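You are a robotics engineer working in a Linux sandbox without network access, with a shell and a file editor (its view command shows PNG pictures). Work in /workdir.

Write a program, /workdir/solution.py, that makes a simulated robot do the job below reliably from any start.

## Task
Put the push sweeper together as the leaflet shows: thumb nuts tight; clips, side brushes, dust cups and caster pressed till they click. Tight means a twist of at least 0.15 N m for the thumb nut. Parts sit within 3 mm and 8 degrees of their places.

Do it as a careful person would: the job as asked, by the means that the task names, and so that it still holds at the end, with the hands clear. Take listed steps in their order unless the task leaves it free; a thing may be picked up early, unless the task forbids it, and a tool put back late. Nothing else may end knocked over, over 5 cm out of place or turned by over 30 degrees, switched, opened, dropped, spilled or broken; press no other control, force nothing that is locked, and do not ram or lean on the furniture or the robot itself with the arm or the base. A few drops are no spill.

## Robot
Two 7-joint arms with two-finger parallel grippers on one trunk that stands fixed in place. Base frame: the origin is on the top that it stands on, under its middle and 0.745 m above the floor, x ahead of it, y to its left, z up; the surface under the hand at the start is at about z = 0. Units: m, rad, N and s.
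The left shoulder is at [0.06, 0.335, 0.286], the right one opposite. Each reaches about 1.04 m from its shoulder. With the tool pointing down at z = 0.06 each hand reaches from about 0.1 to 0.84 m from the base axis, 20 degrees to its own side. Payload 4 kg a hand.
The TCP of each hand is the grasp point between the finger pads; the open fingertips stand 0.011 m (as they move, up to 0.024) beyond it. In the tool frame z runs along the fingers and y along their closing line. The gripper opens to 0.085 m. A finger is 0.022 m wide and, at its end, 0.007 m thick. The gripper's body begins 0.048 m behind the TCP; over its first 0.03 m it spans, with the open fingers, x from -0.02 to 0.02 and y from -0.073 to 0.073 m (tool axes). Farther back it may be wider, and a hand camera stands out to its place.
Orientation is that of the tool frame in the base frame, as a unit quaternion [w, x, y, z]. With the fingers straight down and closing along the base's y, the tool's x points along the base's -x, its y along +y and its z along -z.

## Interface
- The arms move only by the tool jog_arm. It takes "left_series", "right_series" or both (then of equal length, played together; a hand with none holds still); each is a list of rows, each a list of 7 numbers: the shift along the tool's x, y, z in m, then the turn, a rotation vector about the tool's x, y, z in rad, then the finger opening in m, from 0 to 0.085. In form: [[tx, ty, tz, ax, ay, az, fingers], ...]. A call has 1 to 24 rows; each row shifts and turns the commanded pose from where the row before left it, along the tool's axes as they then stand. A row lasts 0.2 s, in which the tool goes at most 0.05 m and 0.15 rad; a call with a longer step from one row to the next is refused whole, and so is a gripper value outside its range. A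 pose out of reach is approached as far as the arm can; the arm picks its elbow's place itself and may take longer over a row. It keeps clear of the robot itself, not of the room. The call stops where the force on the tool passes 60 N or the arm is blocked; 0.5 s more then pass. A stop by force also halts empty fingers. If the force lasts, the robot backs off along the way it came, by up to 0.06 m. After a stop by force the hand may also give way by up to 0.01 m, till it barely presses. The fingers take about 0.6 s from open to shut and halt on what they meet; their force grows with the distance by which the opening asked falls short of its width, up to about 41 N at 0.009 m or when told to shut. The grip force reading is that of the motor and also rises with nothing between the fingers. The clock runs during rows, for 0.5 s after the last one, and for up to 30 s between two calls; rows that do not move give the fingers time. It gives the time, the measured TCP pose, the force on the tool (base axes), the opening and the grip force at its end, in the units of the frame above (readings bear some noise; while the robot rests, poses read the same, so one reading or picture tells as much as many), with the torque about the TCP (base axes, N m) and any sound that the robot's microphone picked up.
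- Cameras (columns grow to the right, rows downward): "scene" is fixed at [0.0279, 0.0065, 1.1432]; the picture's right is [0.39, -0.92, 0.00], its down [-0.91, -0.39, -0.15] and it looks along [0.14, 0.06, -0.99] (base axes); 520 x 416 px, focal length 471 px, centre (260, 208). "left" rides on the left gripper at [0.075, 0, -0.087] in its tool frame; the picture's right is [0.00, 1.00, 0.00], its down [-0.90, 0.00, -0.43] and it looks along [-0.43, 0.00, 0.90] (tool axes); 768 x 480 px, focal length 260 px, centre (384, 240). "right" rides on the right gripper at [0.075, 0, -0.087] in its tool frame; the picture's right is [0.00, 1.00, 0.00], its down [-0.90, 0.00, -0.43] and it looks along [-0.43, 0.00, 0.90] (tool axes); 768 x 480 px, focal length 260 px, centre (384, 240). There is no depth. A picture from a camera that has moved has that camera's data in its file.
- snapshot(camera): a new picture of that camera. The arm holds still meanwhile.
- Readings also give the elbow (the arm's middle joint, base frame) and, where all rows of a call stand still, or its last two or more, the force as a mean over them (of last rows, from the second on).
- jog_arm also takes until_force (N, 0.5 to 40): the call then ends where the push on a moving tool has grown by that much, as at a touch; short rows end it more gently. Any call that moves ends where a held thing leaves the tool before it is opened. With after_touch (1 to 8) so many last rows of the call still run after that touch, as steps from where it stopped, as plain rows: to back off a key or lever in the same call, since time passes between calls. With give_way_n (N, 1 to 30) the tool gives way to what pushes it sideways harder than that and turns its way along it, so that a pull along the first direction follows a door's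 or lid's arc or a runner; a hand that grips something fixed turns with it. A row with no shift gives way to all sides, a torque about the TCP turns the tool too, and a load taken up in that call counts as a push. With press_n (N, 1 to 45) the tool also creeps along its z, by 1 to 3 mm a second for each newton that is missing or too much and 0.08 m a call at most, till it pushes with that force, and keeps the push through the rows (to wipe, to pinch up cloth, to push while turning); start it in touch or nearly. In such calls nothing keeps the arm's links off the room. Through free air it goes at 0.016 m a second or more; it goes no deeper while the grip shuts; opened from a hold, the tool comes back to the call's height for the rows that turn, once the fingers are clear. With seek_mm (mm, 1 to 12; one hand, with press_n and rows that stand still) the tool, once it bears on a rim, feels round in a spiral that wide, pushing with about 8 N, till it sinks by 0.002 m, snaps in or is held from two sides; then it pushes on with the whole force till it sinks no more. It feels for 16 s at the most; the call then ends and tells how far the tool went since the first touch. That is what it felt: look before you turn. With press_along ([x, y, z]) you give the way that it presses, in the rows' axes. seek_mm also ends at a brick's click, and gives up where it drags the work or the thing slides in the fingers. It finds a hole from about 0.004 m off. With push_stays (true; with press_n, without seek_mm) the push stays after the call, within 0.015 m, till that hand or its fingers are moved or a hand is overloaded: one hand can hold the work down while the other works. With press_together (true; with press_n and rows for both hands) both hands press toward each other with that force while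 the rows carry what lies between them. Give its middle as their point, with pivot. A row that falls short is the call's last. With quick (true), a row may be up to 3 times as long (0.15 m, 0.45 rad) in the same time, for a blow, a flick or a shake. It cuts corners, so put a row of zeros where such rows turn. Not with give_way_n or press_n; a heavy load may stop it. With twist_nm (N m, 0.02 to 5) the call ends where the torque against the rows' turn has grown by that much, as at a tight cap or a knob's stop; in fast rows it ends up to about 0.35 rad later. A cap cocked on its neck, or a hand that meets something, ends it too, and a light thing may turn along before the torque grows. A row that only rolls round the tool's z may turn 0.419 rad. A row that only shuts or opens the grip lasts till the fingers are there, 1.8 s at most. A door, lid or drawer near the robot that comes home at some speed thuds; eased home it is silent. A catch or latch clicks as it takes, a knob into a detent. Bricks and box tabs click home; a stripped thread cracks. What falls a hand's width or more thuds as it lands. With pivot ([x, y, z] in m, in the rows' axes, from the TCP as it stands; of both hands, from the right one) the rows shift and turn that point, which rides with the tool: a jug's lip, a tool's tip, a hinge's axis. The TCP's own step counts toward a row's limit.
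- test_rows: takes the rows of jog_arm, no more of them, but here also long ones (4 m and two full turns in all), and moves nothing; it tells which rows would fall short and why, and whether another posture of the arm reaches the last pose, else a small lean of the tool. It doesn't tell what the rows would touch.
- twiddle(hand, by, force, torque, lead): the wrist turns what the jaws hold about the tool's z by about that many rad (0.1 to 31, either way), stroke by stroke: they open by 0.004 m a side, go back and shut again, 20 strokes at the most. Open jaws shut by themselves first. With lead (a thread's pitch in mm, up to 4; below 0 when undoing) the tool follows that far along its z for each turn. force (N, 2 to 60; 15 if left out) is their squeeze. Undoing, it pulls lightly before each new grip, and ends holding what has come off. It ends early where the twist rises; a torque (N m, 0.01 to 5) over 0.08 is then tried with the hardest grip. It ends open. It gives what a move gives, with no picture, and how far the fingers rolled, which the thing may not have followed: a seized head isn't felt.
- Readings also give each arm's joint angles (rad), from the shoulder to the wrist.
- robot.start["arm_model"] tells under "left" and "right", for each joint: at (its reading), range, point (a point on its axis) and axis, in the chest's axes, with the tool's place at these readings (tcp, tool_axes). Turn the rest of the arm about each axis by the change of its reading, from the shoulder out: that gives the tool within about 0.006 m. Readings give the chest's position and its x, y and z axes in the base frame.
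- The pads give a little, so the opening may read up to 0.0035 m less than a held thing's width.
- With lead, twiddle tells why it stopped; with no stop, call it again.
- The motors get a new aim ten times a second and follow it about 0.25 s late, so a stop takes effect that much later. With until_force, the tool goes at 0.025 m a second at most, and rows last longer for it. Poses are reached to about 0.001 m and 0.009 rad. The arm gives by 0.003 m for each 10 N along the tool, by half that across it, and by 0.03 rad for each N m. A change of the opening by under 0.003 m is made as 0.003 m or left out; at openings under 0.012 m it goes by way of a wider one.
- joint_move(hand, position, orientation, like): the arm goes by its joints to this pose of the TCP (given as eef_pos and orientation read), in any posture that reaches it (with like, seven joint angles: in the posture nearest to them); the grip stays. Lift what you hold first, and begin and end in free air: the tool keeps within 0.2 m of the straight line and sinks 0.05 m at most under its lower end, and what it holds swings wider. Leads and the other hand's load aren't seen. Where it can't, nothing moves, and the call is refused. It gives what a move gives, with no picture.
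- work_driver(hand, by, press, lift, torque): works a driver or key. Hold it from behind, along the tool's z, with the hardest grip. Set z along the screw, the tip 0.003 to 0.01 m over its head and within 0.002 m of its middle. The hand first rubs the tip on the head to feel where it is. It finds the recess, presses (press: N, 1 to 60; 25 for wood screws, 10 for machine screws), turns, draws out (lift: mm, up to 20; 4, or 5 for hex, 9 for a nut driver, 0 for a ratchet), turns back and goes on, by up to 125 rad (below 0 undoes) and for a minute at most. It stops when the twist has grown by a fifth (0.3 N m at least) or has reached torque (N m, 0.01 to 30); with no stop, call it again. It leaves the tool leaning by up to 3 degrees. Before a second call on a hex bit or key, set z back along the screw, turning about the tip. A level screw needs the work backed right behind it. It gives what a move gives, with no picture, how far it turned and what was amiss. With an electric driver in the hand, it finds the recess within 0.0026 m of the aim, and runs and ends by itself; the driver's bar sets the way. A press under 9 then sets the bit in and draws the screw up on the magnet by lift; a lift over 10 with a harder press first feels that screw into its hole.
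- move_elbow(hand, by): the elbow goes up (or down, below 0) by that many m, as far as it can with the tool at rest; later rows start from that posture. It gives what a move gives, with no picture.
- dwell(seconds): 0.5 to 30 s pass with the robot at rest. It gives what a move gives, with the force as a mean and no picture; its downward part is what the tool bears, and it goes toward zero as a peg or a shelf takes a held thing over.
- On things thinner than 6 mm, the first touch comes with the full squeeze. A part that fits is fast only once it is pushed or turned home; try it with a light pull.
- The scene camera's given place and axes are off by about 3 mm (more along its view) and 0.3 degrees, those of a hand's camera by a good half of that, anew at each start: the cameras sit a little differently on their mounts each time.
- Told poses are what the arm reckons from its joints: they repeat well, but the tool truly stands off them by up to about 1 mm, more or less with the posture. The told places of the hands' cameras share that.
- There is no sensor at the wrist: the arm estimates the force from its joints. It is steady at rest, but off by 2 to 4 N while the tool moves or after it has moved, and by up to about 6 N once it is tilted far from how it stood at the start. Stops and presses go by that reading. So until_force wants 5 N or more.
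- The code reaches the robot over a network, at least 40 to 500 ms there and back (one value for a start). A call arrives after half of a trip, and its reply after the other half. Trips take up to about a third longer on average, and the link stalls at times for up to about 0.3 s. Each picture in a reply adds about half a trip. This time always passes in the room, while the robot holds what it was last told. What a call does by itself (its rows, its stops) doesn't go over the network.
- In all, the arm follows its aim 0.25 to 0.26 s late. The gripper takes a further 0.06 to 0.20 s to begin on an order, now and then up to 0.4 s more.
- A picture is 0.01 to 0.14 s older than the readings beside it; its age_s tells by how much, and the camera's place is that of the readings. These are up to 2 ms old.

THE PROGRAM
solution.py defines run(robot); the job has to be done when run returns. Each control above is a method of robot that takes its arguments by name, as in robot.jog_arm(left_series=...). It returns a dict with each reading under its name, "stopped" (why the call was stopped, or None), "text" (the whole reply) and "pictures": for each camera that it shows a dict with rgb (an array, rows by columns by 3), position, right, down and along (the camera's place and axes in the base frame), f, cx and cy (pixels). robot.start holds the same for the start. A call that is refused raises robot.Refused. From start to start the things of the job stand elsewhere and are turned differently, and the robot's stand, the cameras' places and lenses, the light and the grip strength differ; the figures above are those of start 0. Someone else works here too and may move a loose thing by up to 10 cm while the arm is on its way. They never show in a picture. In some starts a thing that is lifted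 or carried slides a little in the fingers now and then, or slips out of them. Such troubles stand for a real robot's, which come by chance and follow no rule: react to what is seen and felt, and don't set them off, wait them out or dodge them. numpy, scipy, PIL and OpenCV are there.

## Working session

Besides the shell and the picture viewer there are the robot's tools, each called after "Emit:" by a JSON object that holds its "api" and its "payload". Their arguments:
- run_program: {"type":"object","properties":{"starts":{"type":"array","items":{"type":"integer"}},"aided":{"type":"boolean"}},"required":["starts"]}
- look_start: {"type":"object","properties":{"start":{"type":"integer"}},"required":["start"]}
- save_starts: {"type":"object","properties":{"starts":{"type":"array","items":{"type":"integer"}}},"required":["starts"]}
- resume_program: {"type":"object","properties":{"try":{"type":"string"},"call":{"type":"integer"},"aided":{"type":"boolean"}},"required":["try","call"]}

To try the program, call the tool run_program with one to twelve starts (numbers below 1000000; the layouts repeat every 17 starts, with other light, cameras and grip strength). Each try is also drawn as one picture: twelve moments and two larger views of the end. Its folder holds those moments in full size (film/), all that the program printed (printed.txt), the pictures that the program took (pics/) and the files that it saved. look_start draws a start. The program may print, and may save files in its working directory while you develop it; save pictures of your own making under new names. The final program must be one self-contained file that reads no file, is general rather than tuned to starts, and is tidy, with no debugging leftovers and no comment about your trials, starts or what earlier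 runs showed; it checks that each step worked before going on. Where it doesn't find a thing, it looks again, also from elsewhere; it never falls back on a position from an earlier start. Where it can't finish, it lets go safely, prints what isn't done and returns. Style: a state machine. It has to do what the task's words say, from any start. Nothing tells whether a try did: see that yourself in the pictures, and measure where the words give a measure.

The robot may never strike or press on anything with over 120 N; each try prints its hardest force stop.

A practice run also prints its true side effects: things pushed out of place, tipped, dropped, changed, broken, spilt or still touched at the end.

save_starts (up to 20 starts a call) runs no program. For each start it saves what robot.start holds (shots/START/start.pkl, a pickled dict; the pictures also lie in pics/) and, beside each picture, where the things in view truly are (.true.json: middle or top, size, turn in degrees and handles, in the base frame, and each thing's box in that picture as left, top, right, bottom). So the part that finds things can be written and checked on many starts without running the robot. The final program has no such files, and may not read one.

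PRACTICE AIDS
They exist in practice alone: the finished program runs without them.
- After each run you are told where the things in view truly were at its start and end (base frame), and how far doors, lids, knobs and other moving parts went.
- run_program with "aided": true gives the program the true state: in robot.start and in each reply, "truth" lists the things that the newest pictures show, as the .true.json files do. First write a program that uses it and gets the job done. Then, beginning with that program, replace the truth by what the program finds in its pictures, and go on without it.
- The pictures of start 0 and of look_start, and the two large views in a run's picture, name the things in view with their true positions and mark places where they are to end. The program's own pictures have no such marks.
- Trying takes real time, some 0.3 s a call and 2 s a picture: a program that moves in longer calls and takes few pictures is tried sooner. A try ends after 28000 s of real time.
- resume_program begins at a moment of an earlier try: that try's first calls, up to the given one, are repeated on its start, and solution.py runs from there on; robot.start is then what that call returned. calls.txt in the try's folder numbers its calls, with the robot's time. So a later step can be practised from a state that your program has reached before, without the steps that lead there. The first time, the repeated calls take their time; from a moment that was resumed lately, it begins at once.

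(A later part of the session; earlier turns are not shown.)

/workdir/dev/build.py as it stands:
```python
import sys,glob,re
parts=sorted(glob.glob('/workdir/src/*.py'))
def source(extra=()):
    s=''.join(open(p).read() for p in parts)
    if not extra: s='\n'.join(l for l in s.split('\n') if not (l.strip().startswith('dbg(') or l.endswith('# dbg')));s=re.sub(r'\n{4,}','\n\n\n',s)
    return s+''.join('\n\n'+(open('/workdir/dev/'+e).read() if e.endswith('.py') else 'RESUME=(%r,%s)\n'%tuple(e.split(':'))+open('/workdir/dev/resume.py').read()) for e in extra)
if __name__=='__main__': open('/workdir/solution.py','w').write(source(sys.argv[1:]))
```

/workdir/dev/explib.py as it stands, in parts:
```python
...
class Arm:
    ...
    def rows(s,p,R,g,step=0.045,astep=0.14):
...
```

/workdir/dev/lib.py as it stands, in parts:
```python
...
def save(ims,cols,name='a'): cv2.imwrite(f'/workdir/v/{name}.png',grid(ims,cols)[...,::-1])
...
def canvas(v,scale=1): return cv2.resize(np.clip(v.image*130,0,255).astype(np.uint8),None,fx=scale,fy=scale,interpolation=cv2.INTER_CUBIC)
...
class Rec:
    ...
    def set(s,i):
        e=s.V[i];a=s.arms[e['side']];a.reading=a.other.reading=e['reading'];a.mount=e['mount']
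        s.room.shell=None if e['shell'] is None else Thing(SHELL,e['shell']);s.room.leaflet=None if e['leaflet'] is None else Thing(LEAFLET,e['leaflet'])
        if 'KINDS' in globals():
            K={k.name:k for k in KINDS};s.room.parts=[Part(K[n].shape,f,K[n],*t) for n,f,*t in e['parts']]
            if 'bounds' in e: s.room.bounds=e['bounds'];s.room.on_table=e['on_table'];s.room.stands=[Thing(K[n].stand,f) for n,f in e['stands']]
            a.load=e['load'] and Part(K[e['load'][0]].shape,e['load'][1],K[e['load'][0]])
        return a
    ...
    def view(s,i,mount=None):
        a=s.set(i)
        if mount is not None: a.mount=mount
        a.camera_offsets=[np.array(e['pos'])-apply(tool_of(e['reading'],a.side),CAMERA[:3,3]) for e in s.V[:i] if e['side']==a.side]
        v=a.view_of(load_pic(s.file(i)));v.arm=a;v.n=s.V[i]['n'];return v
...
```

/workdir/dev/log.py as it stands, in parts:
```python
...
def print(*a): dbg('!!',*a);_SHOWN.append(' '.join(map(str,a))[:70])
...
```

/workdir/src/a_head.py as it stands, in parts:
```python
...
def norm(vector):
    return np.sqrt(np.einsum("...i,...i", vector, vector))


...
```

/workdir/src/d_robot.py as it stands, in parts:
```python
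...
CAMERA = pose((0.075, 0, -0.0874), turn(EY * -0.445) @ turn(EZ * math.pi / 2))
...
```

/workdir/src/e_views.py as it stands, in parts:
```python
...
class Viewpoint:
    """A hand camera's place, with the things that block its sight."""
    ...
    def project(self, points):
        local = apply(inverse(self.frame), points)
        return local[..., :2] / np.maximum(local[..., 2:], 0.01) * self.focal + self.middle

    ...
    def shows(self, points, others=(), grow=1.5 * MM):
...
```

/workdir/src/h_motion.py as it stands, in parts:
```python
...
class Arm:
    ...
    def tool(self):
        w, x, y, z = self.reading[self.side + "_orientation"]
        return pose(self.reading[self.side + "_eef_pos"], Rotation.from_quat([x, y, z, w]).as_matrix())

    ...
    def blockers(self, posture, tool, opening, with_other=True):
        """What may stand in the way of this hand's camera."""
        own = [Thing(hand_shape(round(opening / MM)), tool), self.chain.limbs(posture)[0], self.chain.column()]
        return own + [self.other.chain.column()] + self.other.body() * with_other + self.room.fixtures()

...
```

Emit:
{"api": "run_program", "payload": {"starts": [87941,239684,162845,339408,779743,266633,554580,28787,804127,44655,113380,363468]}}

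```text
start 87941: the program ran to its end; ended at 2207 s after 1232 calls; force stops 0; side effects: none; picture: runs/032_start87941/film.png
truly, at the start (base frame, m): sweeper shell middle [0.304, 0.04, 0.023], turned -90.0 degrees; small gear middle [0.125, 0.071, 0.01], turned -119.0 degrees; middle gear middle [0.416, 0.458, 0.01], turned -157.0 degrees; large gear middle [0.341, 0.417, 0.019], turned -75.0 degrees; sweeper wheel middle [0.453, -0.277, 0.033], turned -88.0 degrees; small gear middle [0.233, -0.191, 0.01], turned -22.0 degrees; middle gear middle [0.286, -0.309, 0.01], turned 62.0 degrees; large gear middle [0.146, -0.079, 0.019], turned 55.0 degrees; sweeper wheel middle [0.454, -0.33, 0.033], turned -88.0 degrees; brush roller middle [0.45, -0.171, 0.033], turned -88.0 degrees; lint comb middle [0.196, 0.271, 0.019], turned -149.0 degrees; gear cover middle [0.452, 0.047, 0.013], turned -96.0 degrees; axle clip middle [0.156, 0.366, 0.008], turned 148.0 degrees; dust cup middle [0.454, 0.384, 0.017], turned -166.0 degrees; thumb nut middle [0.21, 0.35, 0.008], turned 87.0 degrees; side brush middle [0.22, 0.547, 0.009], turned 124.0 degrees
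truly, at the end (base frame, m): sweeper shell middle [0.296, 0.044, 0.023], turned -91.0 degrees; small gear middle [0.302, -0.046, 0.021], turned 61.0 degrees; middle gear middle [0.325, 0.12, 0.021], turned 29.0 degrees; sweeper wheel middle [0.276, -0.068, 0.031], turned -90.0 degrees; small gear middle [0.303, 0.134, 0.021], turned 63.0 degrees; middle gear middle [0.324, -0.032, 0.021], turned 101.0 degrees; large gear middle [0.357, -0.043, 0.03], turned 85.0 degrees; sweeper wheel middle [0.278, 0.156, 0.031], turned -90.0 degrees; brush roller middle [0.277, 0.044, 0.031], turned -90.0 degrees; lint comb middle [0.312, 0.044, 0.023], turned 89.0 degrees; gear cover middle [0.357, 0.043, 0.034], turned 89.0 degrees; axle clip middle [0.276, -0.04, 0.037], turned 90.0 degrees; dust cup middle [0.227, -0.02, 0.021], turned -90.0 degrees; thumb nut middle [0.357, 0.016, 0.045], turned -135.0 degrees; side brush middle [0.363, 0.137, 0.047], turned -31.0 degrees; axle clip middle [0.278, 0.129, 0.037], turned 89.0 degrees
1 msgs: the sweeper is put together cpu 250

start 239684: the program ran to its end; ended at 2193 s after 1300 calls; force stops 0; side effects: none; picture: runs/032_start239684/film.png
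truly, at the start (base frame, m): sweeper shell middle [0.304, -0.167, 0.023], turned -88.0 degrees; small gear middle [0.451, 0.109, 0.01], turned 105.0 degrees; large gear middle [0.441, 0.336, 0.019], turned -122.0 degrees; sweeper wheel middle [0.456, -0.476, 0.033], turned -88.0 degrees; middle gear middle [0.562, -0.576, 0.01], turned -153.0 degrees; large gear middle [0.383, -0.663, 0.019], turned 64.0 degrees; sweeper wheel middle [0.456, -0.529, 0.033], turned -88.0 degrees; brush roller middle [0.453, -0.37, 0.033], turned -88.0 degrees; lint comb middle [0.436, 0.01, 0.019], turned 178.0 degrees; gear cover middle [0.451, -0.152, 0.013], turned -91.0 degrees; axle clip middle [0.339, 0.248, 0.008], turned 56.0 degrees; dust cup middle [0.256, 0.094, 0.017], turned 39.0 degrees; thumb nut middle [0.092, -0.054, 0.008], turned 64.0 degrees; side brush middle [0.141, 0.219, 0.009], turned 101.0 degrees; axle clip middle [0.294, -0.344, 0.008], turned -161.0 degrees; dust cup middle [0.112, -0.212, 0.017], turned -34.0 degrees
truly, at the end (base frame, m): sweeper shell middle [0.287, -0.168, 0.023], turned -94.0 degrees; small gear middle [0.299, -0.079, 0.021], turned 135.0 degrees; middle gear middle [0.31, -0.246, 0.021], turned -59.0 degrees; sweeper wheel middle [0.275, -0.055, 0.031], turned -94.0 degrees; small gear middle [0.287, -0.258, 0.021], turned -64.0 degrees; middle gear middle [0.32, -0.094, 0.021], turned -92.0 degrees; large gear middle [0.342, -0.258, 0.03], turned -23.0 degrees; sweeper wheel middle [0.261, -0.278, 0.031], turned 88.0 degrees; brush roller middle [0.268, -0.167, 0.031], turned 86.0 degrees; lint comb middle [0.302, -0.169, 0.023], turned -94.0 degrees; gear cover middle [0.348, -0.172, 0.034], turned 86.0 degrees; axle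 clip middle [0.273, -0.083, 0.037], turned -94.0 degrees; dust cup middle [0.222, -0.099, 0.021], turned -94.0 degrees; thumb nut middle [0.35, -0.145, 0.045], turned -26.0 degrees; side brush middle [0.338, -0.25, 0.047], turned 27.0 degrees; axle clip middle [0.263, -0.251, 0.037], turned 86.0 degrees
3 msgs: GET_BEARINGS: the shell is not in sight | GRASP: the caster is no longer where it was | the sweeper is put together cpu 326

start 162845: the program ran to its end; ended at 2553 s after 1267 calls; force stops 0; side effects: none; picture: runs/032_start162845/film.png
truly, at the start (base frame, m): sweeper shell middle [0.304, 0.146, 0.023], turned -90.0 degrees; small gear middle [0.223, 0.365, 0.01], turned 45.0 degrees; middle gear middle [0.091, 0.426, 0.01], turned 21.0 degrees; large gear middle [0.385, 0.355, 0.019], turned -36.0 degrees; sweeper wheel middle [0.451, -0.195, 0.033], turned -90.0 degrees; small gear middle [0.526, -0.184, 0.01], turned -30.0 degrees; middle gear middle [0.28, -0.225, 0.01], turned -85.0 degrees; large gear middle [0.14, -0.016, 0.019], turned -170.0 degrees; sweeper wheel middle [0.449, -0.248, 0.033], turned -90.0 degrees; brush roller middle [0.451, -0.089, 0.033], turned -90.0 degrees; lint comb middle [0.071, 0.509, 0.019], turned -5.0 degrees; gear cover middle [0.45, 0.143, 0.013], turned -89.0 degrees; axle clip middle [0.449, 0.351, 0.008], turned 79.0 degrees; dust cup middle [0.288, 0.543, 0.017], turned 169.0 degrees; thumb nut middle [0.514, 0.413, 0.008], turned 85.0 degrees; side brush middle [0.481, 0.572, 0.009], turned -2.0 degrees
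truly, at the end (base frame, m): sweeper shell middle [0.31, 0.15, 0.023], turned -95.0 degrees; small gear middle [0.308, 0.06, 0.021], turned 84.0 degrees; middle gear middle [0.344, 0.223, 0.021], turned -81.0 degrees; sweeper wheel middle [0.281, 0.039, 0.031], turned -95.0 degrees; small gear middle [0.323, 0.239, 0.021], turned 25.0 degrees; middle gear middle [0.331, 0.072, 0.021], turned -106.0 degrees; large gear middle [0.363, 0.059, 0.03], turned 132.0 degrees; sweeper wheel middle [0.3, 0.263, 0.031], turned -95.0 degrees; brush roller middle [0.291, 0.151, 0.031], turned -95.0 degrees; lint comb middle [0.325, 0.148, 0.023], turned -95.0 degrees; gear cover middle [0.37, 0.145, 0.034], turned 85.0 degrees; axle clip middle [0.284, 0.067, 0.037], turned -95.0 degrees; dust cup middle [0.235, 0.091, 0.021], turned -94.0 degrees; thumb nut middle [0.373, 0.172, 0.045], turned -114.0 degrees; side brush middle [0.38, 0.222, 0.047], turned -169.0 degrees; axle clip middle [0.298, 0.236, 0.037], turned -94.0 degrees
2 msgs: GRASP: the large gear is no longer where it was | the sweeper is put together cpu 273

start 339408: the program ran to its end; ended at 2561 s after 1474 calls; force stops 0; side effects: none; picture: runs/032_start339408/film.png
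truly, at the start (base frame, m): sweeper shell middle [0.296, -0.054, 0.023], turned -92.0 degrees; small gear middle [0.343, 0.298, 0.01], turned -5.0 degrees; middle gear middle [0.315, 0.178, 0.01], turned 144.0 degrees; large gear middle [0.237, 0.14, 0.019], turned 124.0 degrees; sweeper wheel middle [0.451, -0.395, 0.033], turned -90.0 degrees; small gear middle [0.146, -0.393, 0.01], turned -39.0 degrees; middle gear middle [0.121, -0.214, 0.01], turned -117.0 degrees; large gear middle [0.098, -0.141, 0.019], turned -124.0 degrees; sweeper wheel middle [0.449, -0.448, 0.033], turned -90.0 degrees; brush roller middle [0.451, -0.289, 0.033], turned -90.0 degrees; lint comb middle [0.477, 0.343, 0.019], turned 35.0 degrees; gear cover middle [0.45, -0.05, 0.013], turned -90.0 degrees; axle clip middle [0.176, 0.349, 0.008], turned -164.0 degrees; dust cup middle [0.19, 0.265, 0.017], turned 83.0 degrees; thumb nut middle [0.139, 0.052, 0.008], turned 110.0 degrees; side brush middle [0.421, 0.156, 0.009], turned -91.0 degrees
truly, at the end (base frame, m): sweeper shell middle [0.295, -0.049, 0.023], turned -95.0 degrees; small gear middle [0.308, 0.04, 0.021], turned 3.0 degrees; middle gear middle [0.329, 0.024, 0.021], turned 121.0 degrees; large gear middle [0.363, 0.032, 0.03], turned -124.0 degrees; sweeper wheel middle [0.266, -0.16, 0.031], turned -94.0 degrees; small gear middle [0.293, -0.139, 0.021], turned -89.0 degrees; middle gear middle [0.316, -0.127, 0.021], turned -146.0 degrees; large gear middle [0.348, -0.14, 0.03], turned -71.0 degrees; sweeper wheel middle [0.285, 0.064, 0.031], turned 85.0 degrees; brush roller middle [0.275, -0.047, 0.031], turned 85.0 degrees; lint comb middle [0.31, -0.05, 0.023], turned -95.0 degrees; gear cover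 middle [0.356, -0.054, 0.034], turned -95.0 degrees; axle clip middle [0.283, 0.037, 0.037], turned 84.0 degrees; dust cup middle [0.231, 0.022, 0.021], turned -95.0 degrees; thumb nut middle [0.353, -0.081, 0.045], turned 101.0 degrees; side brush middle [0.36, 0.024, 0.047], turned 160.0 degrees
5 msgs: ALIGN: the caster has slipped out | ALIGN: the dust cup has slipped out | SEARCH: there is no room to take a look | the sweeper is put together cpu 380

start 779743: the program ran to its end; ended at 2133 s after 1197 calls; force stops 0; side effects: none; picture: runs/032_start779743/film.png
truly, at the start (base frame, m): sweeper shell middle [0.268, -0.048, 0.023], turned -87.0 degrees; small gear middle [0.327, 0.344, 0.01], turned 80.0 degrees; middle gear middle [0.416, 0.303, 0.01], turned 125.0 degrees; sweeper wheel middle [0.451, -0.395, 0.033], turned -90.0 degrees; small gear middle [0.334, -0.247, 0.01], turned -58.0 degrees; middle gear middle [0.129, -0.241, 0.01], turned -180.0 degrees; large gear middle [0.046, -0.463, 0.019], turned -178.0 degrees; sweeper wheel middle [0.449, -0.448, 0.033], turned -90.0 degrees; brush roller middle [0.451, -0.289, 0.033], turned -90.0 degrees; lint comb middle [0.316, 0.226, 0.019], turned 23.0 degrees; gear cover middle [0.46, -0.071, 0.013], turned -94.0 degrees; axle clip middle [0.433, 0.245, 0.008], turned -162.0 degrees; dust cup middle [0.339, 0.144, 0.017], turned -15.0 degrees; thumb nut middle [0.26, 0.169, 0.008], turned -156.0 degrees; side brush middle [0.455, 0.124, 0.009], turned 12.0 degrees; axle clip middle [0.163, -0.337, 0.008], turned 133.0 degrees
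truly, at the end (base frame, m): sweeper shell middle [0.262, -0.052, 0.023], turned -90.0 degrees; small gear middle [0.268, 0.038, 0.021], turned -135.0 degrees; middle gear middle [0.29, 0.024, 0.021], turned -4.0 degrees; large gear middle [0.323, 0.035, 0.03], turned -135.0 degrees; sweeper wheel middle [0.243, 0.06, 0.031], turned 91.0 degrees; small gear middle [0.269, -0.142, 0.021], turned -80.0 degrees; middle gear middle [0.291, -0.128, 0.021], turned 164.0 degrees; large gear middle [0.324, -0.138, 0.03], turned 131.0 degrees; sweeper wheel middle [0.244, -0.164, 0.031], turned -90.0 degrees; brush roller middle [0.243, -0.052, 0.031], turned 90.0 degrees; lint comb middle [0.278, -0.052, 0.023], turned 90.0 degrees; gear cover middle [0.323, -0.052, 0.034], turned -90.0 degrees; axle clip middle [0.243, 0.033, 0.037], turned -90.0 degrees; dust cup middle [0.194, -0.117, 0.021], turned -90.0 degrees; thumb nut middle [0.323, -0.024, 0.045], turned -145.0 degrees; side brush middle [0.331, 0.038, 0.047], turned -75.0 degrees
2 msgs: SET_ASIDE: the caster has slipped out | the sweeper is put together cpu 242

start 266633: the program ran to its end; ended at 2476 s after 1431 calls; force stops 0; side effects: none; picture: runs/032_start266633/film.png
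truly, at the start (base frame, m): sweeper shell middle [0.294, 0.05, 0.023], turned -90.0 degrees; middle gear middle [0.164, 0.297, 0.01], turned 131.0 degrees; large gear middle [0.321, 0.386, 0.019], turned 4.0 degrees; sweeper wheel middle [0.44, -0.284, 0.033], turned -95.0 degrees; small gear middle [0.36, -0.2, 0.01], turned 45.0 degrees; middle gear middle [0.308, -0.298, 0.01], turned 107.0 degrees; large gear middle [0.587, -0.277, 0.019], turned -93.0 degrees; sweeper wheel middle [0.435, -0.336, 0.033], turned -95.0 degrees; brush roller middle [0.449, -0.178, 0.033], turned -95.0 degrees; lint comb middle [0.371, 0.514, 0.019], turned -56.0 degrees; gear cover middle [0.448, 0.078, 0.013], turned -91.0 degrees; axle clip middle [0.206, 0.433, 0.008], turned 110.0 degrees; dust cup middle [0.114, 0.192, 0.017], turned 112.0 degrees; thumb nut middle [0.223, 0.567, 0.008], turned 28.0 degrees; side brush middle [0.251, 0.278, 0.009], turned 101.0 degrees; axle clip middle [0.203, -0.25, 0.008], turned 88.0 degrees
truly, at the end (base frame, m): sweeper shell middle [0.284, 0.041, 0.023], turned -95.0 degrees; small gear middle [0.298, 0.13, 0.021], turned 54.0 degrees; middle gear middle [0.319, 0.114, 0.021], turned 108.0 degrees; sweeper wheel middle [0.275, 0.155, 0.031], turned -96.0 degrees; small gear middle [0.281, -0.049, 0.021], turned 23.0 degrees; middle gear middle [0.305, -0.037, 0.021], turned 148.0 degrees; large gear middle [0.337, -0.05, 0.03], turned 9.0 degrees; sweeper wheel middle [0.254, -0.068, 0.031], turned -96.0 degrees; brush roller middle [0.264, 0.043, 0.031], turned 85.0 degrees; lint comb middle [0.299, 0.04, 0.023], turned 85.0 degrees; gear cover middle [0.345, 0.035, 0.034], turned -95.0 degrees; axle clip middle [0.257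, -0.041, 0.037], turned -95.0 degrees; dust cup middle [0.221, 0.112, 0.021], turned -95.0 degrees; thumb nut middle [0.347, 0.063, 0.045], turned 162.0 degrees; side brush middle [0.33, -0.056, 0.047], turned 130.0 degrees; axle clip middle [0.273, 0.127, 0.037], turned -96.0 degrees
2 msgs: ALIGN: the large gear has slipped out | the sweeper is put together cpu 263

start 554580: the program ran to its end; ended at 2286 s after 1375 calls; force stops 0; side effects: none; picture: runs/032_start554580/film.png
truly, at the start (base frame, m): sweeper shell middle [0.249, -0.13, 0.023], turned -48.0 degrees; small gear middle [0.253, 0.082, 0.01], turned -37.0 degrees; middle gear middle [0.125, -0.27, 0.01], turned -69.0 degrees; large gear middle [0.048, -0.18, 0.019], turned -124.0 degrees; sweeper wheel middle [0.609, -0.244, 0.033], turned -45.0 degrees; small gear middle [0.525, -0.25, 0.01], turned -5.0 degrees; middle gear middle [0.423, -0.257, 0.01], turned -127.0 degrees; large gear middle [0.528, -0.511, 0.019], turned -115.0 degrees; sweeper wheel middle [0.646, -0.282, 0.033], turned -45.0 degrees; brush roller middle [0.534, -0.169, 0.033], turned -45.0 degrees; lint comb middle [0.073, 0.158, 0.019], turned 60.0 degrees; gear cover middle [0.369, -0.018, 0.013], turned -45.0 degrees; axle clip middle [-0.005, 0.188, 0.008], turned -169.0 degrees; dust cup middle [0.11, 0.065, 0.017], turned 56.0 degrees; thumb nut middle [-0.136, -0.019, 0.008], turned -176.0 degrees; side brush middle [0.223, 0.256, 0.009], turned -33.0 degrees
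truly, at the end (base frame, m): sweeper shell middle [0.256, -0.13, 0.023], turned -47.0 degrees; small gear middle [0.322, -0.191, 0.021], turned 72.0 degrees; middle gear middle [0.225, -0.055, 0.021], turned 74.0 degrees; large gear middle [0.242, -0.025, 0.03], turned -157.0 degrees; sweeper wheel middle [0.165, -0.061, 0.031], turned -47.0 degrees; small gear middle [0.199, -0.06, 0.021], turned 44.0 degrees; middle gear middle [0.329, -0.166, 0.021], turned -39.0 degrees; sweeper wheel middle [0.319, -0.225, 0.031], turned 134.0 degrees; brush roller middle [0.243, -0.143, 0.031], turned -47.0 degrees; lint comb middle [0.268, -0.119, 0.023], turned 133.0 degrees; gear cover middle [0.301, -0.088, 0.034], turned -47.0 degrees; axle clip middle [0.185, -0.081, 0.037], turned -46.0 degrees; dust cup middle [0.25, -0.224, 0.021], turned -47.0 degrees; thumb nut middle [0.283, -0.068, 0.045], turned 154.0 degrees; side brush middle [0.246, -0.017, 0.047], turned -31.0 degrees; axle clip middle [0.3, -0.204, 0.037], turned 133.0 degrees
2 msgs: GET_BEARINGS: the shell is not in sight | the sweeper is put together cpu 301

start 28787: the program ran to its end; ended at 2475 s after 1319 calls; force stops 0; side effects: none; picture: runs/032_start28787/film.png
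truly, at the start (base frame, m): sweeper shell middle [0.249, -0.13, 0.023], turned -48.0 degrees; small gear middle [0.253, 0.082, 0.01], turned -37.0 degrees; middle gear middle [0.125, -0.27, 0.01], turned -69.0 degrees; large gear middle [0.048, -0.18, 0.019], turned -124.0 degrees; sweeper wheel middle [0.609, -0.244, 0.033], turned -45.0 degrees; small gear middle [0.525, -0.25, 0.01], turned -5.0 degrees; middle gear middle [0.423, -0.257, 0.01], turned -127.0 degrees; large gear middle [0.528, -0.511, 0.019], turned -115.0 degrees; sweeper wheel middle [0.646, -0.282, 0.033], turned -45.0 degrees; brush roller middle [0.534, -0.169, 0.033], turned -45.0 degrees; lint comb middle [0.073, 0.158, 0.019], turned 60.0 degrees; gear cover middle [0.369, -0.018, 0.013], turned -45.0 degrees; axle clip middle [-0.005, 0.188, 0.008], turned -169.0 degrees; dust cup middle [0.11, 0.065, 0.017], turned 56.0 degrees; thumb nut middle [-0.136, -0.019, 0.008], turned -176.0 degrees; side brush middle [0.223, 0.256, 0.009], turned -33.0 degrees
truly, at the end (base frame, m): sweeper shell middle [0.247, -0.133, 0.023], turned -50.0 degrees; small gear middle [0.31, -0.198, 0.021], turned 53.0 degrees; middle gear middle [0.22, -0.057, 0.021], turned -80.0 degrees; large gear middle [0.238, -0.027, 0.03], turned 55.0 degrees; sweeper wheel middle [0.16, -0.06, 0.031], turned -50.0 degrees; small gear middle [0.194, -0.061, 0.021], turned -79.0 degrees; middle gear middle [0.318, -0.173, 0.021], turned -178.0 degrees; sweeper wheel middle [0.305, -0.232, 0.031], turned 131.0 degrees; brush roller middle [0.232, -0.145, 0.031], turned -50.0 degrees; lint comb middle [0.259, -0.123, 0.023], turned 130.0 degrees; gear cover middle [0.294, -0.094, 0.034], turned -50.0 degrees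; axle clip middle [0.287, -0.21, 0.037], turned 131.0 degrees; dust cup middle [0.236, -0.227, 0.021], turned -50.0 degrees; thumb nut middle [0.277, -0.073, 0.045], turned 28.0 degrees; side brush middle [0.241, -0.019, 0.047], turned -19.0 degrees; axle clip middle [0.178, -0.081, 0.037], turned 131.0 degrees
1 msgs: the sweeper is put together cpu 300

start 804127: the program ran to its end; ended at 2192 s after 1206 calls; force stops 0; side effects: none; picture: runs/032_start804127/film.png
truly, at the start (base frame, m): sweeper shell middle [0.294, -0.15, 0.023], turned -90.0 degrees; small gear middle [0.188, 0.217, 0.01], turned 171.0 degrees; middle gear middle [0.328, 0.37, 0.01], turned -154.0 degrees; large gear middle [0.221, 0.115, 0.019], turned 27.0 degrees; sweeper wheel middle [0.431, -0.469, 0.033], turned -92.0 degrees; small gear middle [0.532, -0.639, 0.01], turned 152.0 degrees; middle gear middle [0.331, -0.605, 0.01], turned 64.0 degrees; sweeper wheel middle [0.428, -0.521, 0.033], turned -92.0 degrees; brush roller middle [0.436, -0.363, 0.033], turned -92.0 degrees; lint comb middle [0.297, 0.045, 0.019], turned 16.0 degrees; gear cover middle [0.443, -0.068, 0.013], turned -89.0 degrees; axle clip middle [0.394, 0.258, 0.008], turned 137.0 degrees; dust cup middle [0.117, -0.068, 0.017], turned -39.0 degrees; thumb nut middle [0.077, 0.059, 0.008], turned 111.0 degrees; side brush middle [0.557, 0.081, 0.009], turned 56.0 degrees; axle clip middle [0.344, -0.418, 0.008], turned 4.0 degrees
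truly, at the end (base frame, m): sweeper shell middle [0.298, -0.148, 0.023], turned -91.0 degrees; small gear middle [0.302, -0.238, 0.021], turned -36.0 degrees; middle gear middle [0.325, -0.224, 0.021], turned -75.0 degrees; large gear middle [0.357, -0.236, 0.03], turned 154.0 degrees; sweeper wheel middle [0.281, -0.036, 0.031], turned -91.0 degrees; small gear middle [0.306, -0.058, 0.021], turned 88.0 degrees; middle gear middle [0.328, -0.072, 0.021], turned 112.0 degrees; large gear middle [0.361, -0.063, 0.03], turned 83.0 degrees; sweeper wheel middle [0.276, -0.259, 0.031], turned -91.0 degrees; brush roller middle [0.279, -0.148, 0.031], turned -91.0 degrees; lint comb middle [0.314, -0.148, 0.023], turned 89.0 degrees; gear cover middle [0.359, -0.15, 0.034], turned 89.0 degrees; axle clip middle [0.278, -0.232, 0.037], turned 89.0 degrees; dust cup middle [0.23, -0.082, 0.021], turned -91.0 degrees; thumb nut middle [0.36, -0.122, 0.045], turned -145.0 degrees; side brush middle [0.352, -0.065, 0.047], turned 104.0 degrees
2 msgs: GRASP: the large gear is no longer where it was | the sweeper is put together cpu 251

start 44655: the program ran to its end; ended at 2849 s after 1315 calls; force stops 0; side effects: none; picture: runs/032_start44655/film.png
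truly, at the start (base frame, m): sweeper shell middle [0.258, 0.137, 0.023], turned -90.0 degrees; small gear middle [0.339, 0.415, 0.01], turned -17.0 degrees; middle gear middle [0.086, 0.478, 0.01], turned 78.0 degrees; large gear middle [0.251, 0.545, 0.019], turned 81.0 degrees; sweeper wheel middle [0.441, -0.228, 0.033], turned -84.0 degrees; small gear middle [0.569, -0.241, 0.01], turned -129.0 degrees; middle gear middle [0.301, -0.128, 0.01], turned 137.0 degrees; large gear middle [0.066, -0.21, 0.019], turned -38.0 degrees; sweeper wheel middle [0.445, -0.281, 0.033], turned -84.0 degrees; brush roller middle [0.431, -0.123, 0.033], turned -84.0 degrees; lint comb middle [0.324, 0.572, 0.019], turned -86.0 degrees; gear cover middle [0.42, 0.141, 0.013], turned -103.0 degrees; axle clip middle [0.407, 0.58, 0.008], turned -64.0 degrees; dust cup middle [0.217, 0.422, 0.017], turned 170.0 degrees; thumb nut middle [0.277, 0.643, 0.008], turned 133.0 degrees; side brush middle [0.469, 0.437, 0.009], turned 161.0 degrees
truly, at the end (base frame, m): sweeper shell middle [0.256, 0.126, 0.023], turned -94.0 degrees; small gear middle [0.256, 0.036, 0.021], turned -31.0 degrees; middle gear middle [0.289, 0.2, 0.021], turned -3.0 degrees; sweeper wheel middle [0.229, 0.015, 0.031], turned 86.0 degrees; small gear middle [0.268, 0.215, 0.021], turned 148.0 degrees; middle gear middle [0.279, 0.049, 0.021], turned 19.0 degrees; sweeper wheel middle [0.244, 0.239, 0.031], turned -94.0 degrees; brush roller middle [0.236, 0.127, 0.031], turned -94.0 degrees; lint comb middle [0.271, 0.125, 0.023], turned -94.0 degrees; gear cover middle [0.317, 0.123, 0.034], turned -94.0 degrees; axle clip middle [0.243, 0.212, 0.037], turned -93.0 degrees; dust cup middle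 [0.183, 0.067, 0.021], turned -94.0 degrees; thumb nut middle [0.319, 0.149, 0.045], turned -126.0 degrees; side brush middle [0.309, 0.045, 0.047], turned 11.0 degrees; axle clip middle [0.231, 0.043, 0.037], turned 86.0 degrees; dust cup middle [0.408, -0.066, 0.02], turned 82.0 degrees
23 msgs: SEARCH: there is no room to take a look | CHOOSE: no grasp on the dust cup can be reached | not done: dust cup (1) cpu 518

start 113380: the program ran to its end; ended at 875 s after 205 calls; force stops 0; side effects: none; picture: runs/032_start113380/film.png
truly, at the start (base frame, m): sweeper shell middle [0.25, 0.113, 0.023], turned -91.0 degrees; small gear middle [0.063, 0.151, 0.01], turned 68.0 degrees; middle gear middle [0.371, 0.456, 0.01], turned -64.0 degrees; large gear middle [0.119, 0.492, 0.019], turned 19.0 degrees; sweeper wheel middle [0.395, -0.231, 0.033], turned -88.0 degrees; small gear middle [0.166, -0.095, 0.01], turned 4.0 degrees; middle gear middle [0.094, -0.003, 0.01], turned 85.0 degrees; large gear middle [0.026, -0.148, 0.019], turned -26.0 degrees; sweeper wheel middle [0.395, -0.283, 0.033], turned -88.0 degrees; brush roller middle [0.392, -0.124, 0.033], turned -88.0 degrees; lint comb middle [0.345, 0.612, 0.019], turned 40.0 degrees; gear cover middle [0.4, 0.1, 0.013], turned -90.0 degrees; axle clip middle [0.006, 0.251, 0.008], turned -75.0 degrees; dust cup middle [0.148, 0.616, 0.017], turned 22.0 degrees; thumb nut middle [0.335, 0.392, 0.008], turned -107.0 degrees; side brush middle [0.333, 0.307, 0.009], turned 1.0 degrees
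truly, at the end (base frame, m): sweeper shell middle [0.25, 0.113, 0.023], turned -91.0 degrees; small gear middle [0.26, 0.186, 0.014], turned 58.0 degrees; middle gear middle [0.371, 0.456, 0.01], turned -64.0 degrees; large gear middle [0.119, 0.492, 0.019], turned 19.0 degrees; sweeper wheel middle [0.395, -0.231, 0.033], turned -88.0 degrees; small gear middle [0.255, 0.023, 0.021], turned -116.0 degrees; middle gear middle [0.094, -0.003, 0.01], turned 85.0 degrees; large gear middle [0.026, -0.148, 0.019], turned -26.0 degrees; sweeper wheel middle [0.395, -0.283, 0.033], turned -88.0 degrees; brush roller middle [0.392, -0.124, 0.033], turned -88.0 degrees; lint comb middle [0.345, 0.612, 0.019], turned 40.0 degrees; gear cover middle [0.4, 0.1, 0.013], turned -90.0 degrees; axle clip middle [0.006, 0.251, 0.008], turned -75.0 degrees; dust cup middle [0.148, 0.616, 0.017], turned 22.0 degrees; thumb nut middle [0.335, 0.392, 0.008], turned -107.0 degrees; side brush middle [0.333, 0.307, 0.009], turned 1.0 degrees
19 msgs: ALIGN: the small gear has slipped out | CHOOSE: no grasp on the small gear can be reached | not done: small gear (1), middle gear (2), large gear (2), comb (1), r cpu 412

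start 363468: the program ran to its end; ended at 2525 s after 1304 calls; force stops 0; side effects: none; picture: runs/032_start363468/film.png
truly, at the start (base frame, m): sweeper shell middle [0.244, 0.1, 0.023], turned -90.0 degrees; small gear middle [0.148, 0.296, 0.01], turned -161.0 degrees; sweeper wheel middle [0.401, -0.245, 0.033], turned -90.0 degrees; small gear middle [0.599, -0.168, 0.01], turned -110.0 degrees; middle gear middle [0.065, -0.086, 0.01], turned -148.0 degrees; large gear middle [0.282, -0.094, 0.019], turned -107.0 degrees; sweeper wheel middle [0.399, -0.298, 0.033], turned -90.0 degrees; brush roller middle [0.401, -0.139, 0.033], turned -90.0 degrees; lint comb middle [0.249, 0.289, 0.019], turned 27.0 degrees; gear cover middle [0.387, 0.099, 0.013], turned -89.0 degrees; axle clip middle [0.06, 0.181, 0.008], turned 126.0 degrees; dust cup middle [0.345, 0.441, 0.017], turned 79.0 degrees; thumb nut middle [0.162, 0.347, 0.008], turned -7.0 degrees; side brush middle [0.385, 0.601, 0.009], turned 15.0 degrees; axle clip middle [0.084, -0.151, 0.008], turned 19.0 degrees; dust cup middle [0.281, -0.279, 0.017], turned -92.0 degrees
truly, at the end (base frame, m): sweeper shell middle [0.236, 0.099, 0.023], turned -95.0 degrees; small gear middle [0.25, 0.189, 0.021], turned 155.0 degrees; middle gear middle [0.271, 0.173, 0.021], turned 92.0 degrees; large gear middle [0.289, 0.008, 0.03], turned 34.0 degrees; sweeper wheel middle [0.227, 0.214, 0.031], turned -95.0 degrees; small gear middle [0.234, 0.009, 0.021], turned -152.0 degrees; middle gear middle [0.257, 0.021, 0.021], turned -69.0 degrees; large gear middle [0.304, 0.18, 0.03], turned 110.0 degrees; sweeper wheel middle [0.207, -0.01, 0.031], turned -95.0 degrees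; brush roller middle [0.217, 0.102, 0.031], turned 85.0 degrees; lint comb middle [0.252, 0.098, 0.023], turned 85.0 degrees; gear cover middle [0.296, 0.095, 0.034], turned 85.0 degrees; axle clip middle [0.225, 0.185, 0.037], turned 85.0 degrees; dust cup middle [0.162, 0.041, 0.021], turned -95.0 degrees; thumb nut middle [0.299, 0.121, 0.045], turned -26.0 degrees; side brush middle [0.31, 0.188, 0.047], turned -35.0 degrees
2 msgs: GRASP: the large gear is no longer where it was | the sweeper is put together cpu 270
```

```bash
cd /workdir/runs; grep -n "!!" 032_start44655/log.txt | head -8 | cut -c1-150; grep -n "PLAN dust\|located dust" 032_start44655/log.txt | head -14 | cut -c1-170; echo; grep -n "!!\|located\|PLAN" 032_start113380/log.txt | head -16| cut -c1-170
```

```text
556:[1064] !! SEARCH: there is no room to take a look
566:[1070] !! SEARCH: there is no room to take a look
605:[1099] !! SEARCH: there is no room to take a look
609:[1099] !! SEARCH: there is no room to take a look
613:[1099] !! SEARCH: there is no room to take a look
617:[1099] !! SEARCH: there is no room to take a look
623:[1099] !! SEARCH: there is no room to take a look
627:[1099] !! SEARCH: there is no room to take a look
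570:[1078]   located dust cup 0.25 [0.388 0.137 0.021] up [-0.977 -0.006 -0.214] askew
638:[1108]   located dust cup 0.18 [-0.207 -0.098  0.043] up [0.003 1.    0.001] 
653:[1122]   located dust cup 0.39 [0.373 0.144 0.026] up [-0.553  0.012 -0.833] askew
655:[1128]   located dust cup 0.74 [0.217 0.422 0.017] up [-0.001  0.006  1.   ] 
657:[1128] PLAN dust cup left 2.49 staged [0.217 0.422 0.017] w 40.0 lean 20 20
670:[1163]   located dust cup 0.72 [ 0.2   -0.111  0.017] up [-0.004  0.007  1.   ] 
672:[1163] PLAN dust cup left 0.76 [-0.069 -0.064  0.004] [ 0.2   -0.111  0.017] w 40.0 lean 0 0
701:[1203]   located dust cup 0.28 [0.362 0.142 0.021] up [-1.    -0.003  0.002] 
707:[1211]   located dust cup 0.11 [-0.109 -0.032  0.017] up [-0.001  0.003 -1.   ] 
734:[1232]   located dust cup 0.28 [0.375 0.129 0.027] up [ 0.976 -0.025 -0.215] askew
761:[1254]   located dust cup 0.2 [-0.082  0.561  0.02 ] up [-1.     0.002  0.   ] 
823:[1278]   located dust cup 0.25 [0.387 0.142 0.024] up [ 0.992  0.037 -0.121] askew
860:[1312]   located dust cup 0.13 [-0.108 -0.163  0.019] up [-1.   -0.01  0.  ] 

27:[38] PLAN small gear left 0.65 [ 0.006 -0.09   0.011] [ 0.167 -0.094  0.01 ] w 14.0 lean 0 0
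48:[69] PLAN small gear right 1.44 [0.006 0.09  0.011] [0.064 0.151 0.01 ] w 14.0 lean 10 10
56:[89] !! ALIGN: the small gear has slipped out
62:[102]   located small gear 0.7 [0.261 0.186 0.015] up [-0.25  -0.87  -0.425] askew
64:[102] !! CHOOSE: no grasp on the small gear can be reached
67:[110]   located small gear 0.71 [0.261 0.185 0.014] up [-0.236 -0.872 -0.428] askew
69:[110] !! CHOOSE: no grasp on the small gear can be reached
72:[116]   located small gear 0.68 [0.261 0.186 0.015] up [-0.872 -0.23  -0.431] askew
74:[116] !! CHOOSE: no grasp on the small gear can be reached
77:[122]   located small gear 0.7 [0.262 0.186 0.015] up [ 0.632 -0.638 -0.44 ] askew
79:[122] !! CHOOSE: no grasp on the small gear can be reached
82:[128]   located small gear 0.7 [0.262 0.186 0.015] up [-0.626  0.644 -0.44 ] askew
84:[128] !! CHOOSE: no grasp on the small gear can be reached
87:[134]   located small gear 0.68 [0.261 0.185 0.015] up [ 0.644  0.634 -0.428] askew
89:[134] !! CHOOSE: no grasp on the small gear can be reached
92:[140]   located small gear 0.68 [0.262 0.186 0.015] up [-0.254 -0.873 -0.417] askew
```

```bash
cd /workdir/runs; sed -n '545,720p' 032_start44655/log.txt | grep -v "CHOOSE \|RECOVER\|SEARCH [0-9]\|shell " | cut -c1-150 | head -90; grep -n "dust cu" 032_start44655/log.txt | head -14 | cut -c1-200; cd ../dev; python - <<'E'
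from lib import *
R=Rec('032_start113380')
ims=[]
for i,e in enumerate(R.V):
    if 94<e['n']<=102:
        v=R.view(i);c=v.project(np.array([0.261,0.186,0.015])).astype(int);im=np.pad(canvas(v),((90,90),(90,90),(0,0)))[c[1]:c[1]+180,c[0]:c[0]+180]
        ims.append(cv2.resize(im,None,fx=2.4,fy=2.4,interpolation=cv2.INTER_CUBIC))
save(ims,4)
E
```

```text
[1054]   push 18 gap -0.5 [-2.1 -0.7 17. ] True
[1054] RELEASE 1781.8
[1058] CHECK 1787.6
[1059]   placed caster 1 [0.63 0.63] [-0.33  0.06 -0.41] [ 0.3  0.4 -0.2]
[1059]   colour 74 0.36
[1059] RECORD 1787.6
[1064]   notice ['dust cu0.68^', 'dust cu0.41^']
[1064] !! SEARCH: there is no room to take a look
[1067]   notice []
[1070]   notice ['dust cu0.70^']
[1070] !! SEARCH: there is no room to take a look
[1078]   located dust cup 0.25 [0.388 0.137 0.021] up [-0.977 -0.006 -0.214] askew
[1078]   notice []
[1078]   notice []
[1078]   notice []
[1078]   notice []
[1080]   notice ['dust cu0.76']
[1083]   notice []
[1086]   notice []
[1089]   notice ['dust cu0.43^', 'cover0.40']
[1092]   notice []
[1094]   missed small gear [0.322 0.279 0.011] 0.0
[1094]   notice ['dust cu0.84']
[1097]   notice []
[1099]   missed cover [-0.041 -0.353  0.013] 0.0
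[1099]   notice ['dust cu0.57^']
[1099] !! SEARCH: there is no room to take a look
[1099] !! SEARCH: there is no room to take a look
[1099] !! SEARCH: there is no room to take a look
[1099] !! SEARCH: there is no room to take a look
[1099] !! SEARCH: there is no room to take a look
[1099] !! SEARCH: there is no room to take a look
[1099] !! SEARCH: there is no room to take a look
[1101]   notice ['dust cu0.69^', 'dust cu0.49^']
[1108]   located dust cup 0.18 [-0.207 -0.098  0.043] up [0.003 1.    0.001] 
[1108]   missed caster [-0.318 -0.058  0.011] 0.01
[1108]   missed dust cup [-0.088 -0.082  0.043] 0.09
[1108]   notice []
[1108]   notice ['dust cu0.51^']
[1108]   notice ['dust cu0.50^']
[1110]   notice ['dust cu0.73']
[1113]   missed dust cup [-0.086  0.558  0.02 ] 0.03
[1113]   notice ['dust cu0.76']
[1122]   located dust cup 0.39 [0.373 0.144 0.026] up [-0.553  0.012 -0.833] askew
[1128]   located dust cup 0.74 [0.217 0.422 0.017] up [-0.001  0.006  1.   ] 
[1128] PLAN dust cup left 2.49 staged [0.217 0.422 0.017] w 40.0 lean 20 20
[1128] APPROACH 2142.1
[1131]   notice ['dust cu0.81', 'dust cu0.54^']
[1131]   seen 0.81 True [0. 0. 0.] [0. 0. 0.]
[1131] GRASP 2159.6
[1133]   close 0.72 [ 0.02 -0.76 -0.27] [ 0.  -0.  -0.3]
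[1142]   width 40.0 missed [ 0.47  0.36 -0.12] [ 0.1  0.1 -0.3] [-0.9  1.   1.5]
[1143] SET_ASIDE 2176.1
[1148]   load 0.77 0.77 [0.  0.1 0.4] 0.5 40.0 
[1148]   settled 0.77 [0.  0.1 0.4] [-0.4 -0.4  0.2]
[1148]   notice ['dust cu0.51^']
[1157]   notice ['dust cu0.74', 'dust cu0.41^']
[1163]   located dust cup 0.72 [ 0.2   -0.111  0.017] up [-0.004  0.007  1.   ] 
[1163] PLAN dust cup left 0.76 [-0.069 -0.064  0.004] [ 0.2   -0.111  0.017] w 40.0 lean 0 0
[1163] APPROACH 2217.0
[1165]   notice ['dust cu0.79', 'dust cu0.70^']
[1165]   seen 0.79 True [0. 0. 0.] [0. 0. 0.]
[1165] GRASP 2225.0
[1167]   close 0.75 [ 0.12 -0.21 -0.23] [-0.   0.   0.1]
[1176]   width 40.0 missed [-0.07 -0.6   0.06] [-0.2 -0.  -0.2] [-0.5  1.5  2.6]
[1177] ALIGN 2243.6
[1179]   load 0.88 0.87 [0.2 0.2 0.5] 0.1 40.0 
[1179]   settled 0.88 [0.2 0.2 0.5] [-0.   0.1  0. ]
[1179]   seat [0.19 0.59 0.39] [-0.  -0.4  0. ]
[1181]   load 0.81 0.81 [ 0.1  0.  -0.1] 0.2 40.0 
[1181]   settled 0.81 [ 0.1  0.1 -0.1] [0.2 0.1 0.1]
[1181]   seat [ 0.18  0.44 -0.51] [0.2 0.  0.1]
[1181] INSERT 2255.3
[1181]   ways [0.25 0.09]
[1189]   insert 0 gap 1.1 [-1.  -0.7] [0.8 1.9 3.3]
[1190]   push 18 gap 0.7 [ 0.6  2.2 17.5] False
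[1191]     heard: snap
[1191]   push 30 gap -0.5 [ 2.3  6.2 29. ] True
[1191] RELEASE 2269.7
[1195] CHECK 2275.8
[1196]   placed dust cup 1 [0.91 0.91] [ 0.08 -0.92 -0.67] [0.  0.4 0.1]
[1196]   colour 81 0.98
[1196] RECORD 2275.8
[1196] !! CHOOSE: no grasp on the dust cup can be reached
[1203]   located dust cup 0.28 [0.362 0.142 0.021] up [-1.    -0.003  0.002] 
[1203]   notice []
[1203]   notice []
[1203]   notice []
[1211]   located dust cup 0.11 [-0.109 -0.032  0.017] up [-0.001  0.003 -1.   ] 
[1211]   missed dust cup [-0.056 -0.079  0.043] 0.11
10:[18]   notice ['middle 0.81', 'cover0.82', 'dust cu0.81', 'dust cu0.79', 'small g0.78', 'caster0.65^']
12:[18]   notice ['clip0.89', 'middle 0.79', 'middle 0.79', 'dust cu0.84', 'small g0.76']
14:[21]   notice ['clip0.84', 'roller0.78', 'large g0.78', 'middle 0.68', 'dust cu0.82', 'cover0.75', 'wheel0.74', 'wheel0.73', 'thumb n0.89', 'small g0.69', 'dust cu0.59^', 'thumb n0.44^']
16:[27]   missed dust cup [-0.232 -0.049  0.017] 0.19
20:[38]   notice ['middle 0.80', 'dust cu0.82', 'cover0.80', 'dust cu0.80', 'small g0.77', 'caster0.72^']
22:[38]   notice ['clip0.85', 'middle 0.72', 'middle 0.52', 'dust cu0.81', 'small g0.75']
24:[40]   notice ['clip0.89', 'roller0.81', 'side br0.79', 'middle 0.65', 'dust cu0.89', 'wheel0.69', 'wheel0.66', 'thumb n0.87', 'small g0.68']
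25:[42]   notice ['side br0.92', 'dust cu0.94', 'wheel0.45']
27:[44]   notice ['clip0.91', 'wheel0.68', 'thumb n0.55^', 'dust cu0.52^', 'thumb n0.46^', 'thumb n0.46^', 'cover0.46', 'thumb n0.44^']
28:[44] [('small gear', np.float64(0.0)), ('small gear', 1), ('small gear', np.float64(0.57)), ('middle gear', np.float64(1.0)), ('middle gear', 1), ('large gear', np.float64(0.48)), ('large gear', np
32:[48]   notice ['clip0.87', 'large g0.77', 'comb0.67', 'dust cu0.92', 'small g0.74', 'caster0.65^']
52:[78]   notice ['dust cu0.86', 'thumb n0.81', 'small g0.66', 'wheel0.54']
72:[107]   notice ['clip0.90', 'middle 0.78', 'dust cu0.82', 'cover0.60']
92:[138]   notice ['middle 0.78', 'dust cu0.68', 'thumb n0.57^']
```

View /workdir/v/a.png

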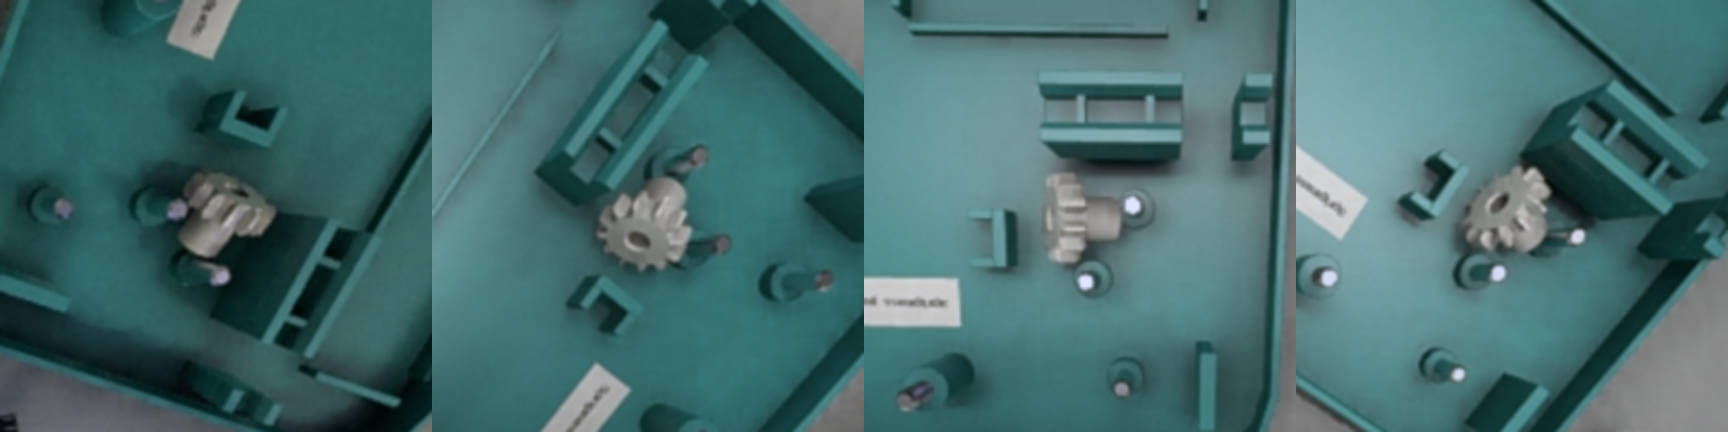

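```bash
cd /workdir/dev; python - <<'E'
from lib import *
R=Rec('032_start44655')
P=np.array([0.408,-0.066,0.02]);ims=[];rows=[]
for i,e in enumerate(R.V):
    cups=[(f[:3,3].round(2).tolist(),round(t[3],2)) for n,f,*t in e['parts'] if n=='dust cup' and not t[0]]
    if e['n'] in (44,1064,1070,1099,1128,1196,1203,1232): print(e['n'],cups)
    a=R.set(i);vp=Viewpoint(a.tool@CAMERA,a.blockers(a.posture,a.tool,a.opening))
    if vp.shows(P[None])[0] and norm(vp.eye-P)<0.55: rows.append(i)
print([R.V[i]['n'] for i in rows])
for i in [rows[k] for k in np.linspace(0,len(rows)-1,18).astype(int)]:
    v=R.view(i);c=v.project(P).astype(int);im=np.pad(canvas(v),((110,110),(110,110),(0,0)))[c[1]:c[1]+220,c[0]:c[0]+220]
    im=cv2.resize(im,None,fx=1.3,fy=1.3);cv2.putText(im,str(v.n),(3,16),0,0.6,(255,255,0),2);ims.append(im)
save(ims,6)
E
```

```text
44 [([0.21, 0.42, -0.0], np.float64(0.83)), ([0.34, -0.22, -0.0], 1)]
1064 [([-0.56, 0.02, 0.02], np.float64(0.12)), ([0.22, 0.42, -0.0], 1)]
1070 [([-0.56, 0.02, 0.02], np.float64(0.12)), ([0.22, 0.42, -0.0], 1), ([-0.47, 0.28, 0.04], np.float64(0.28)), ([-0.46, 0.19, 0.04], np.float64(0.01))]
1099 [([-0.56, 0.02, 0.02], np.float64(0.12)), ([-0.47, 0.28, 0.04], np.float64(0.28)), ([-0.46, 0.19, 0.04], np.float64(0.01)), ([-0.33, 0.24, 0.04], 0.3), ([-0.07, 0.56, 0.02], np.float64(0.03)), ([0.22, 0.42, -0.0], 1)]
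1128 [([-0.56, 0.02, 0.02], np.float64(0.12)), ([-0.47, 0.28, 0.04], np.float64(0.28)), ([-0.46, 0.19, 0.04], np.float64(0.01)), ([-0.33, 0.24, 0.04], 0.3), ([-0.39, -0.03, 0.04], np.float64(0.17)), ([-0.28, -0.11, 0.03], np.float64(0.11)), ([-0.09, 0.23, 0.03], np.float64(0.1)), ([0.22, 0.42, -0.0], 0.3), ([0.36, 0.15, 0.04], 0.5)]
1196 [([-0.56, 0.02, 0.02], np.float64(0.12)), ([-0.47, 0.28, 0.04], np.float64(0.28)), ([-0.46, 0.19, 0.04], np.float64(0.01)), ([-0.33, 0.24, 0.04], 0.3), ([-0.39, -0.03, 0.04], np.float64(0.17)), ([-0.28, -0.11, 0.03], np.float64(0.11)), ([-0.09, 0.23, 0.03], np.float64(0.1)), ([0.36, 0.15, 0.04], 0.5), ([-0.11, 0.43, 0.03], np.float64(0.14)), ([-0.05, -0.06, 0.04], np.float64(0.11)), ([-0.11, -0.02, 0.03], np.float64(0.3))]
1203 [([-0.56, 0.02, 0.02], np.float64(0.12)), ([-0.47, 0.28, 0.04], np.float64(0.28)), ([-0.46, 0.19, 0.04], np.float64(0.01)), ([-0.33, 0.24, 0.04], 0.3), ([-0.39, -0.03, 0.04], np.float64(0.17)), ([-0.28, -0.11, 0.03], np.float64(0.11)), ([-0.09, 0.23, 0.03], np.float64(0.1)), ([0.36, 0.15, 0.04], 0.3), ([-0.11, 0.43, 0.03], np.float64(0.14)), ([-0.05, -0.06, 0.04], np.float64(0.11)), ([-0.11, -0.02, 0.03], np.float64(0.3))]
1232 [([-0.56, 0.02, 0.02], np.float64(0.12)), ([-0.47, 0.28, 0.04], np.float64(0.28)), ([-0.46, 0.19, 0.04], np.float64(0.01)), ([-0.33, 0.24, 0.04], 0.3), ([-0.39, -0.03, 0.04], np.float64(0.17)), ([-0.09, 0.23, 0.03], np.float64(0.1)), ([-0.11, 0.43, 0.03], np.float64(0.14)), ([-0.27, -0.11, 0.03], np.float64(0.17)), ([-0.28, -0.08, 0.04], np.float64(0.11)), ([-0.08, -0.15, 0.03], np.float64(0.02)), ([0.38, 0.14, 0.02], np.float64(0.0))]
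[2, 21, 40, 107, 109, 122, 124, 134, 254, 256, 282, 284, 314, 316, 344, 362, 458, 584, 604, 624, 645, 674, 676, 688, 690, 952, 1031, 1072, 1074, 1076, 1078, 1092, 1101, 1110, 1120, 1148, 1157, 1159, 1161, 1163, 1165, 1167, 1179, 1181, 1201, 1224, 1226, 1228, 1232, 1256, 1272, 1274, 1278, 1280, 1288]
```

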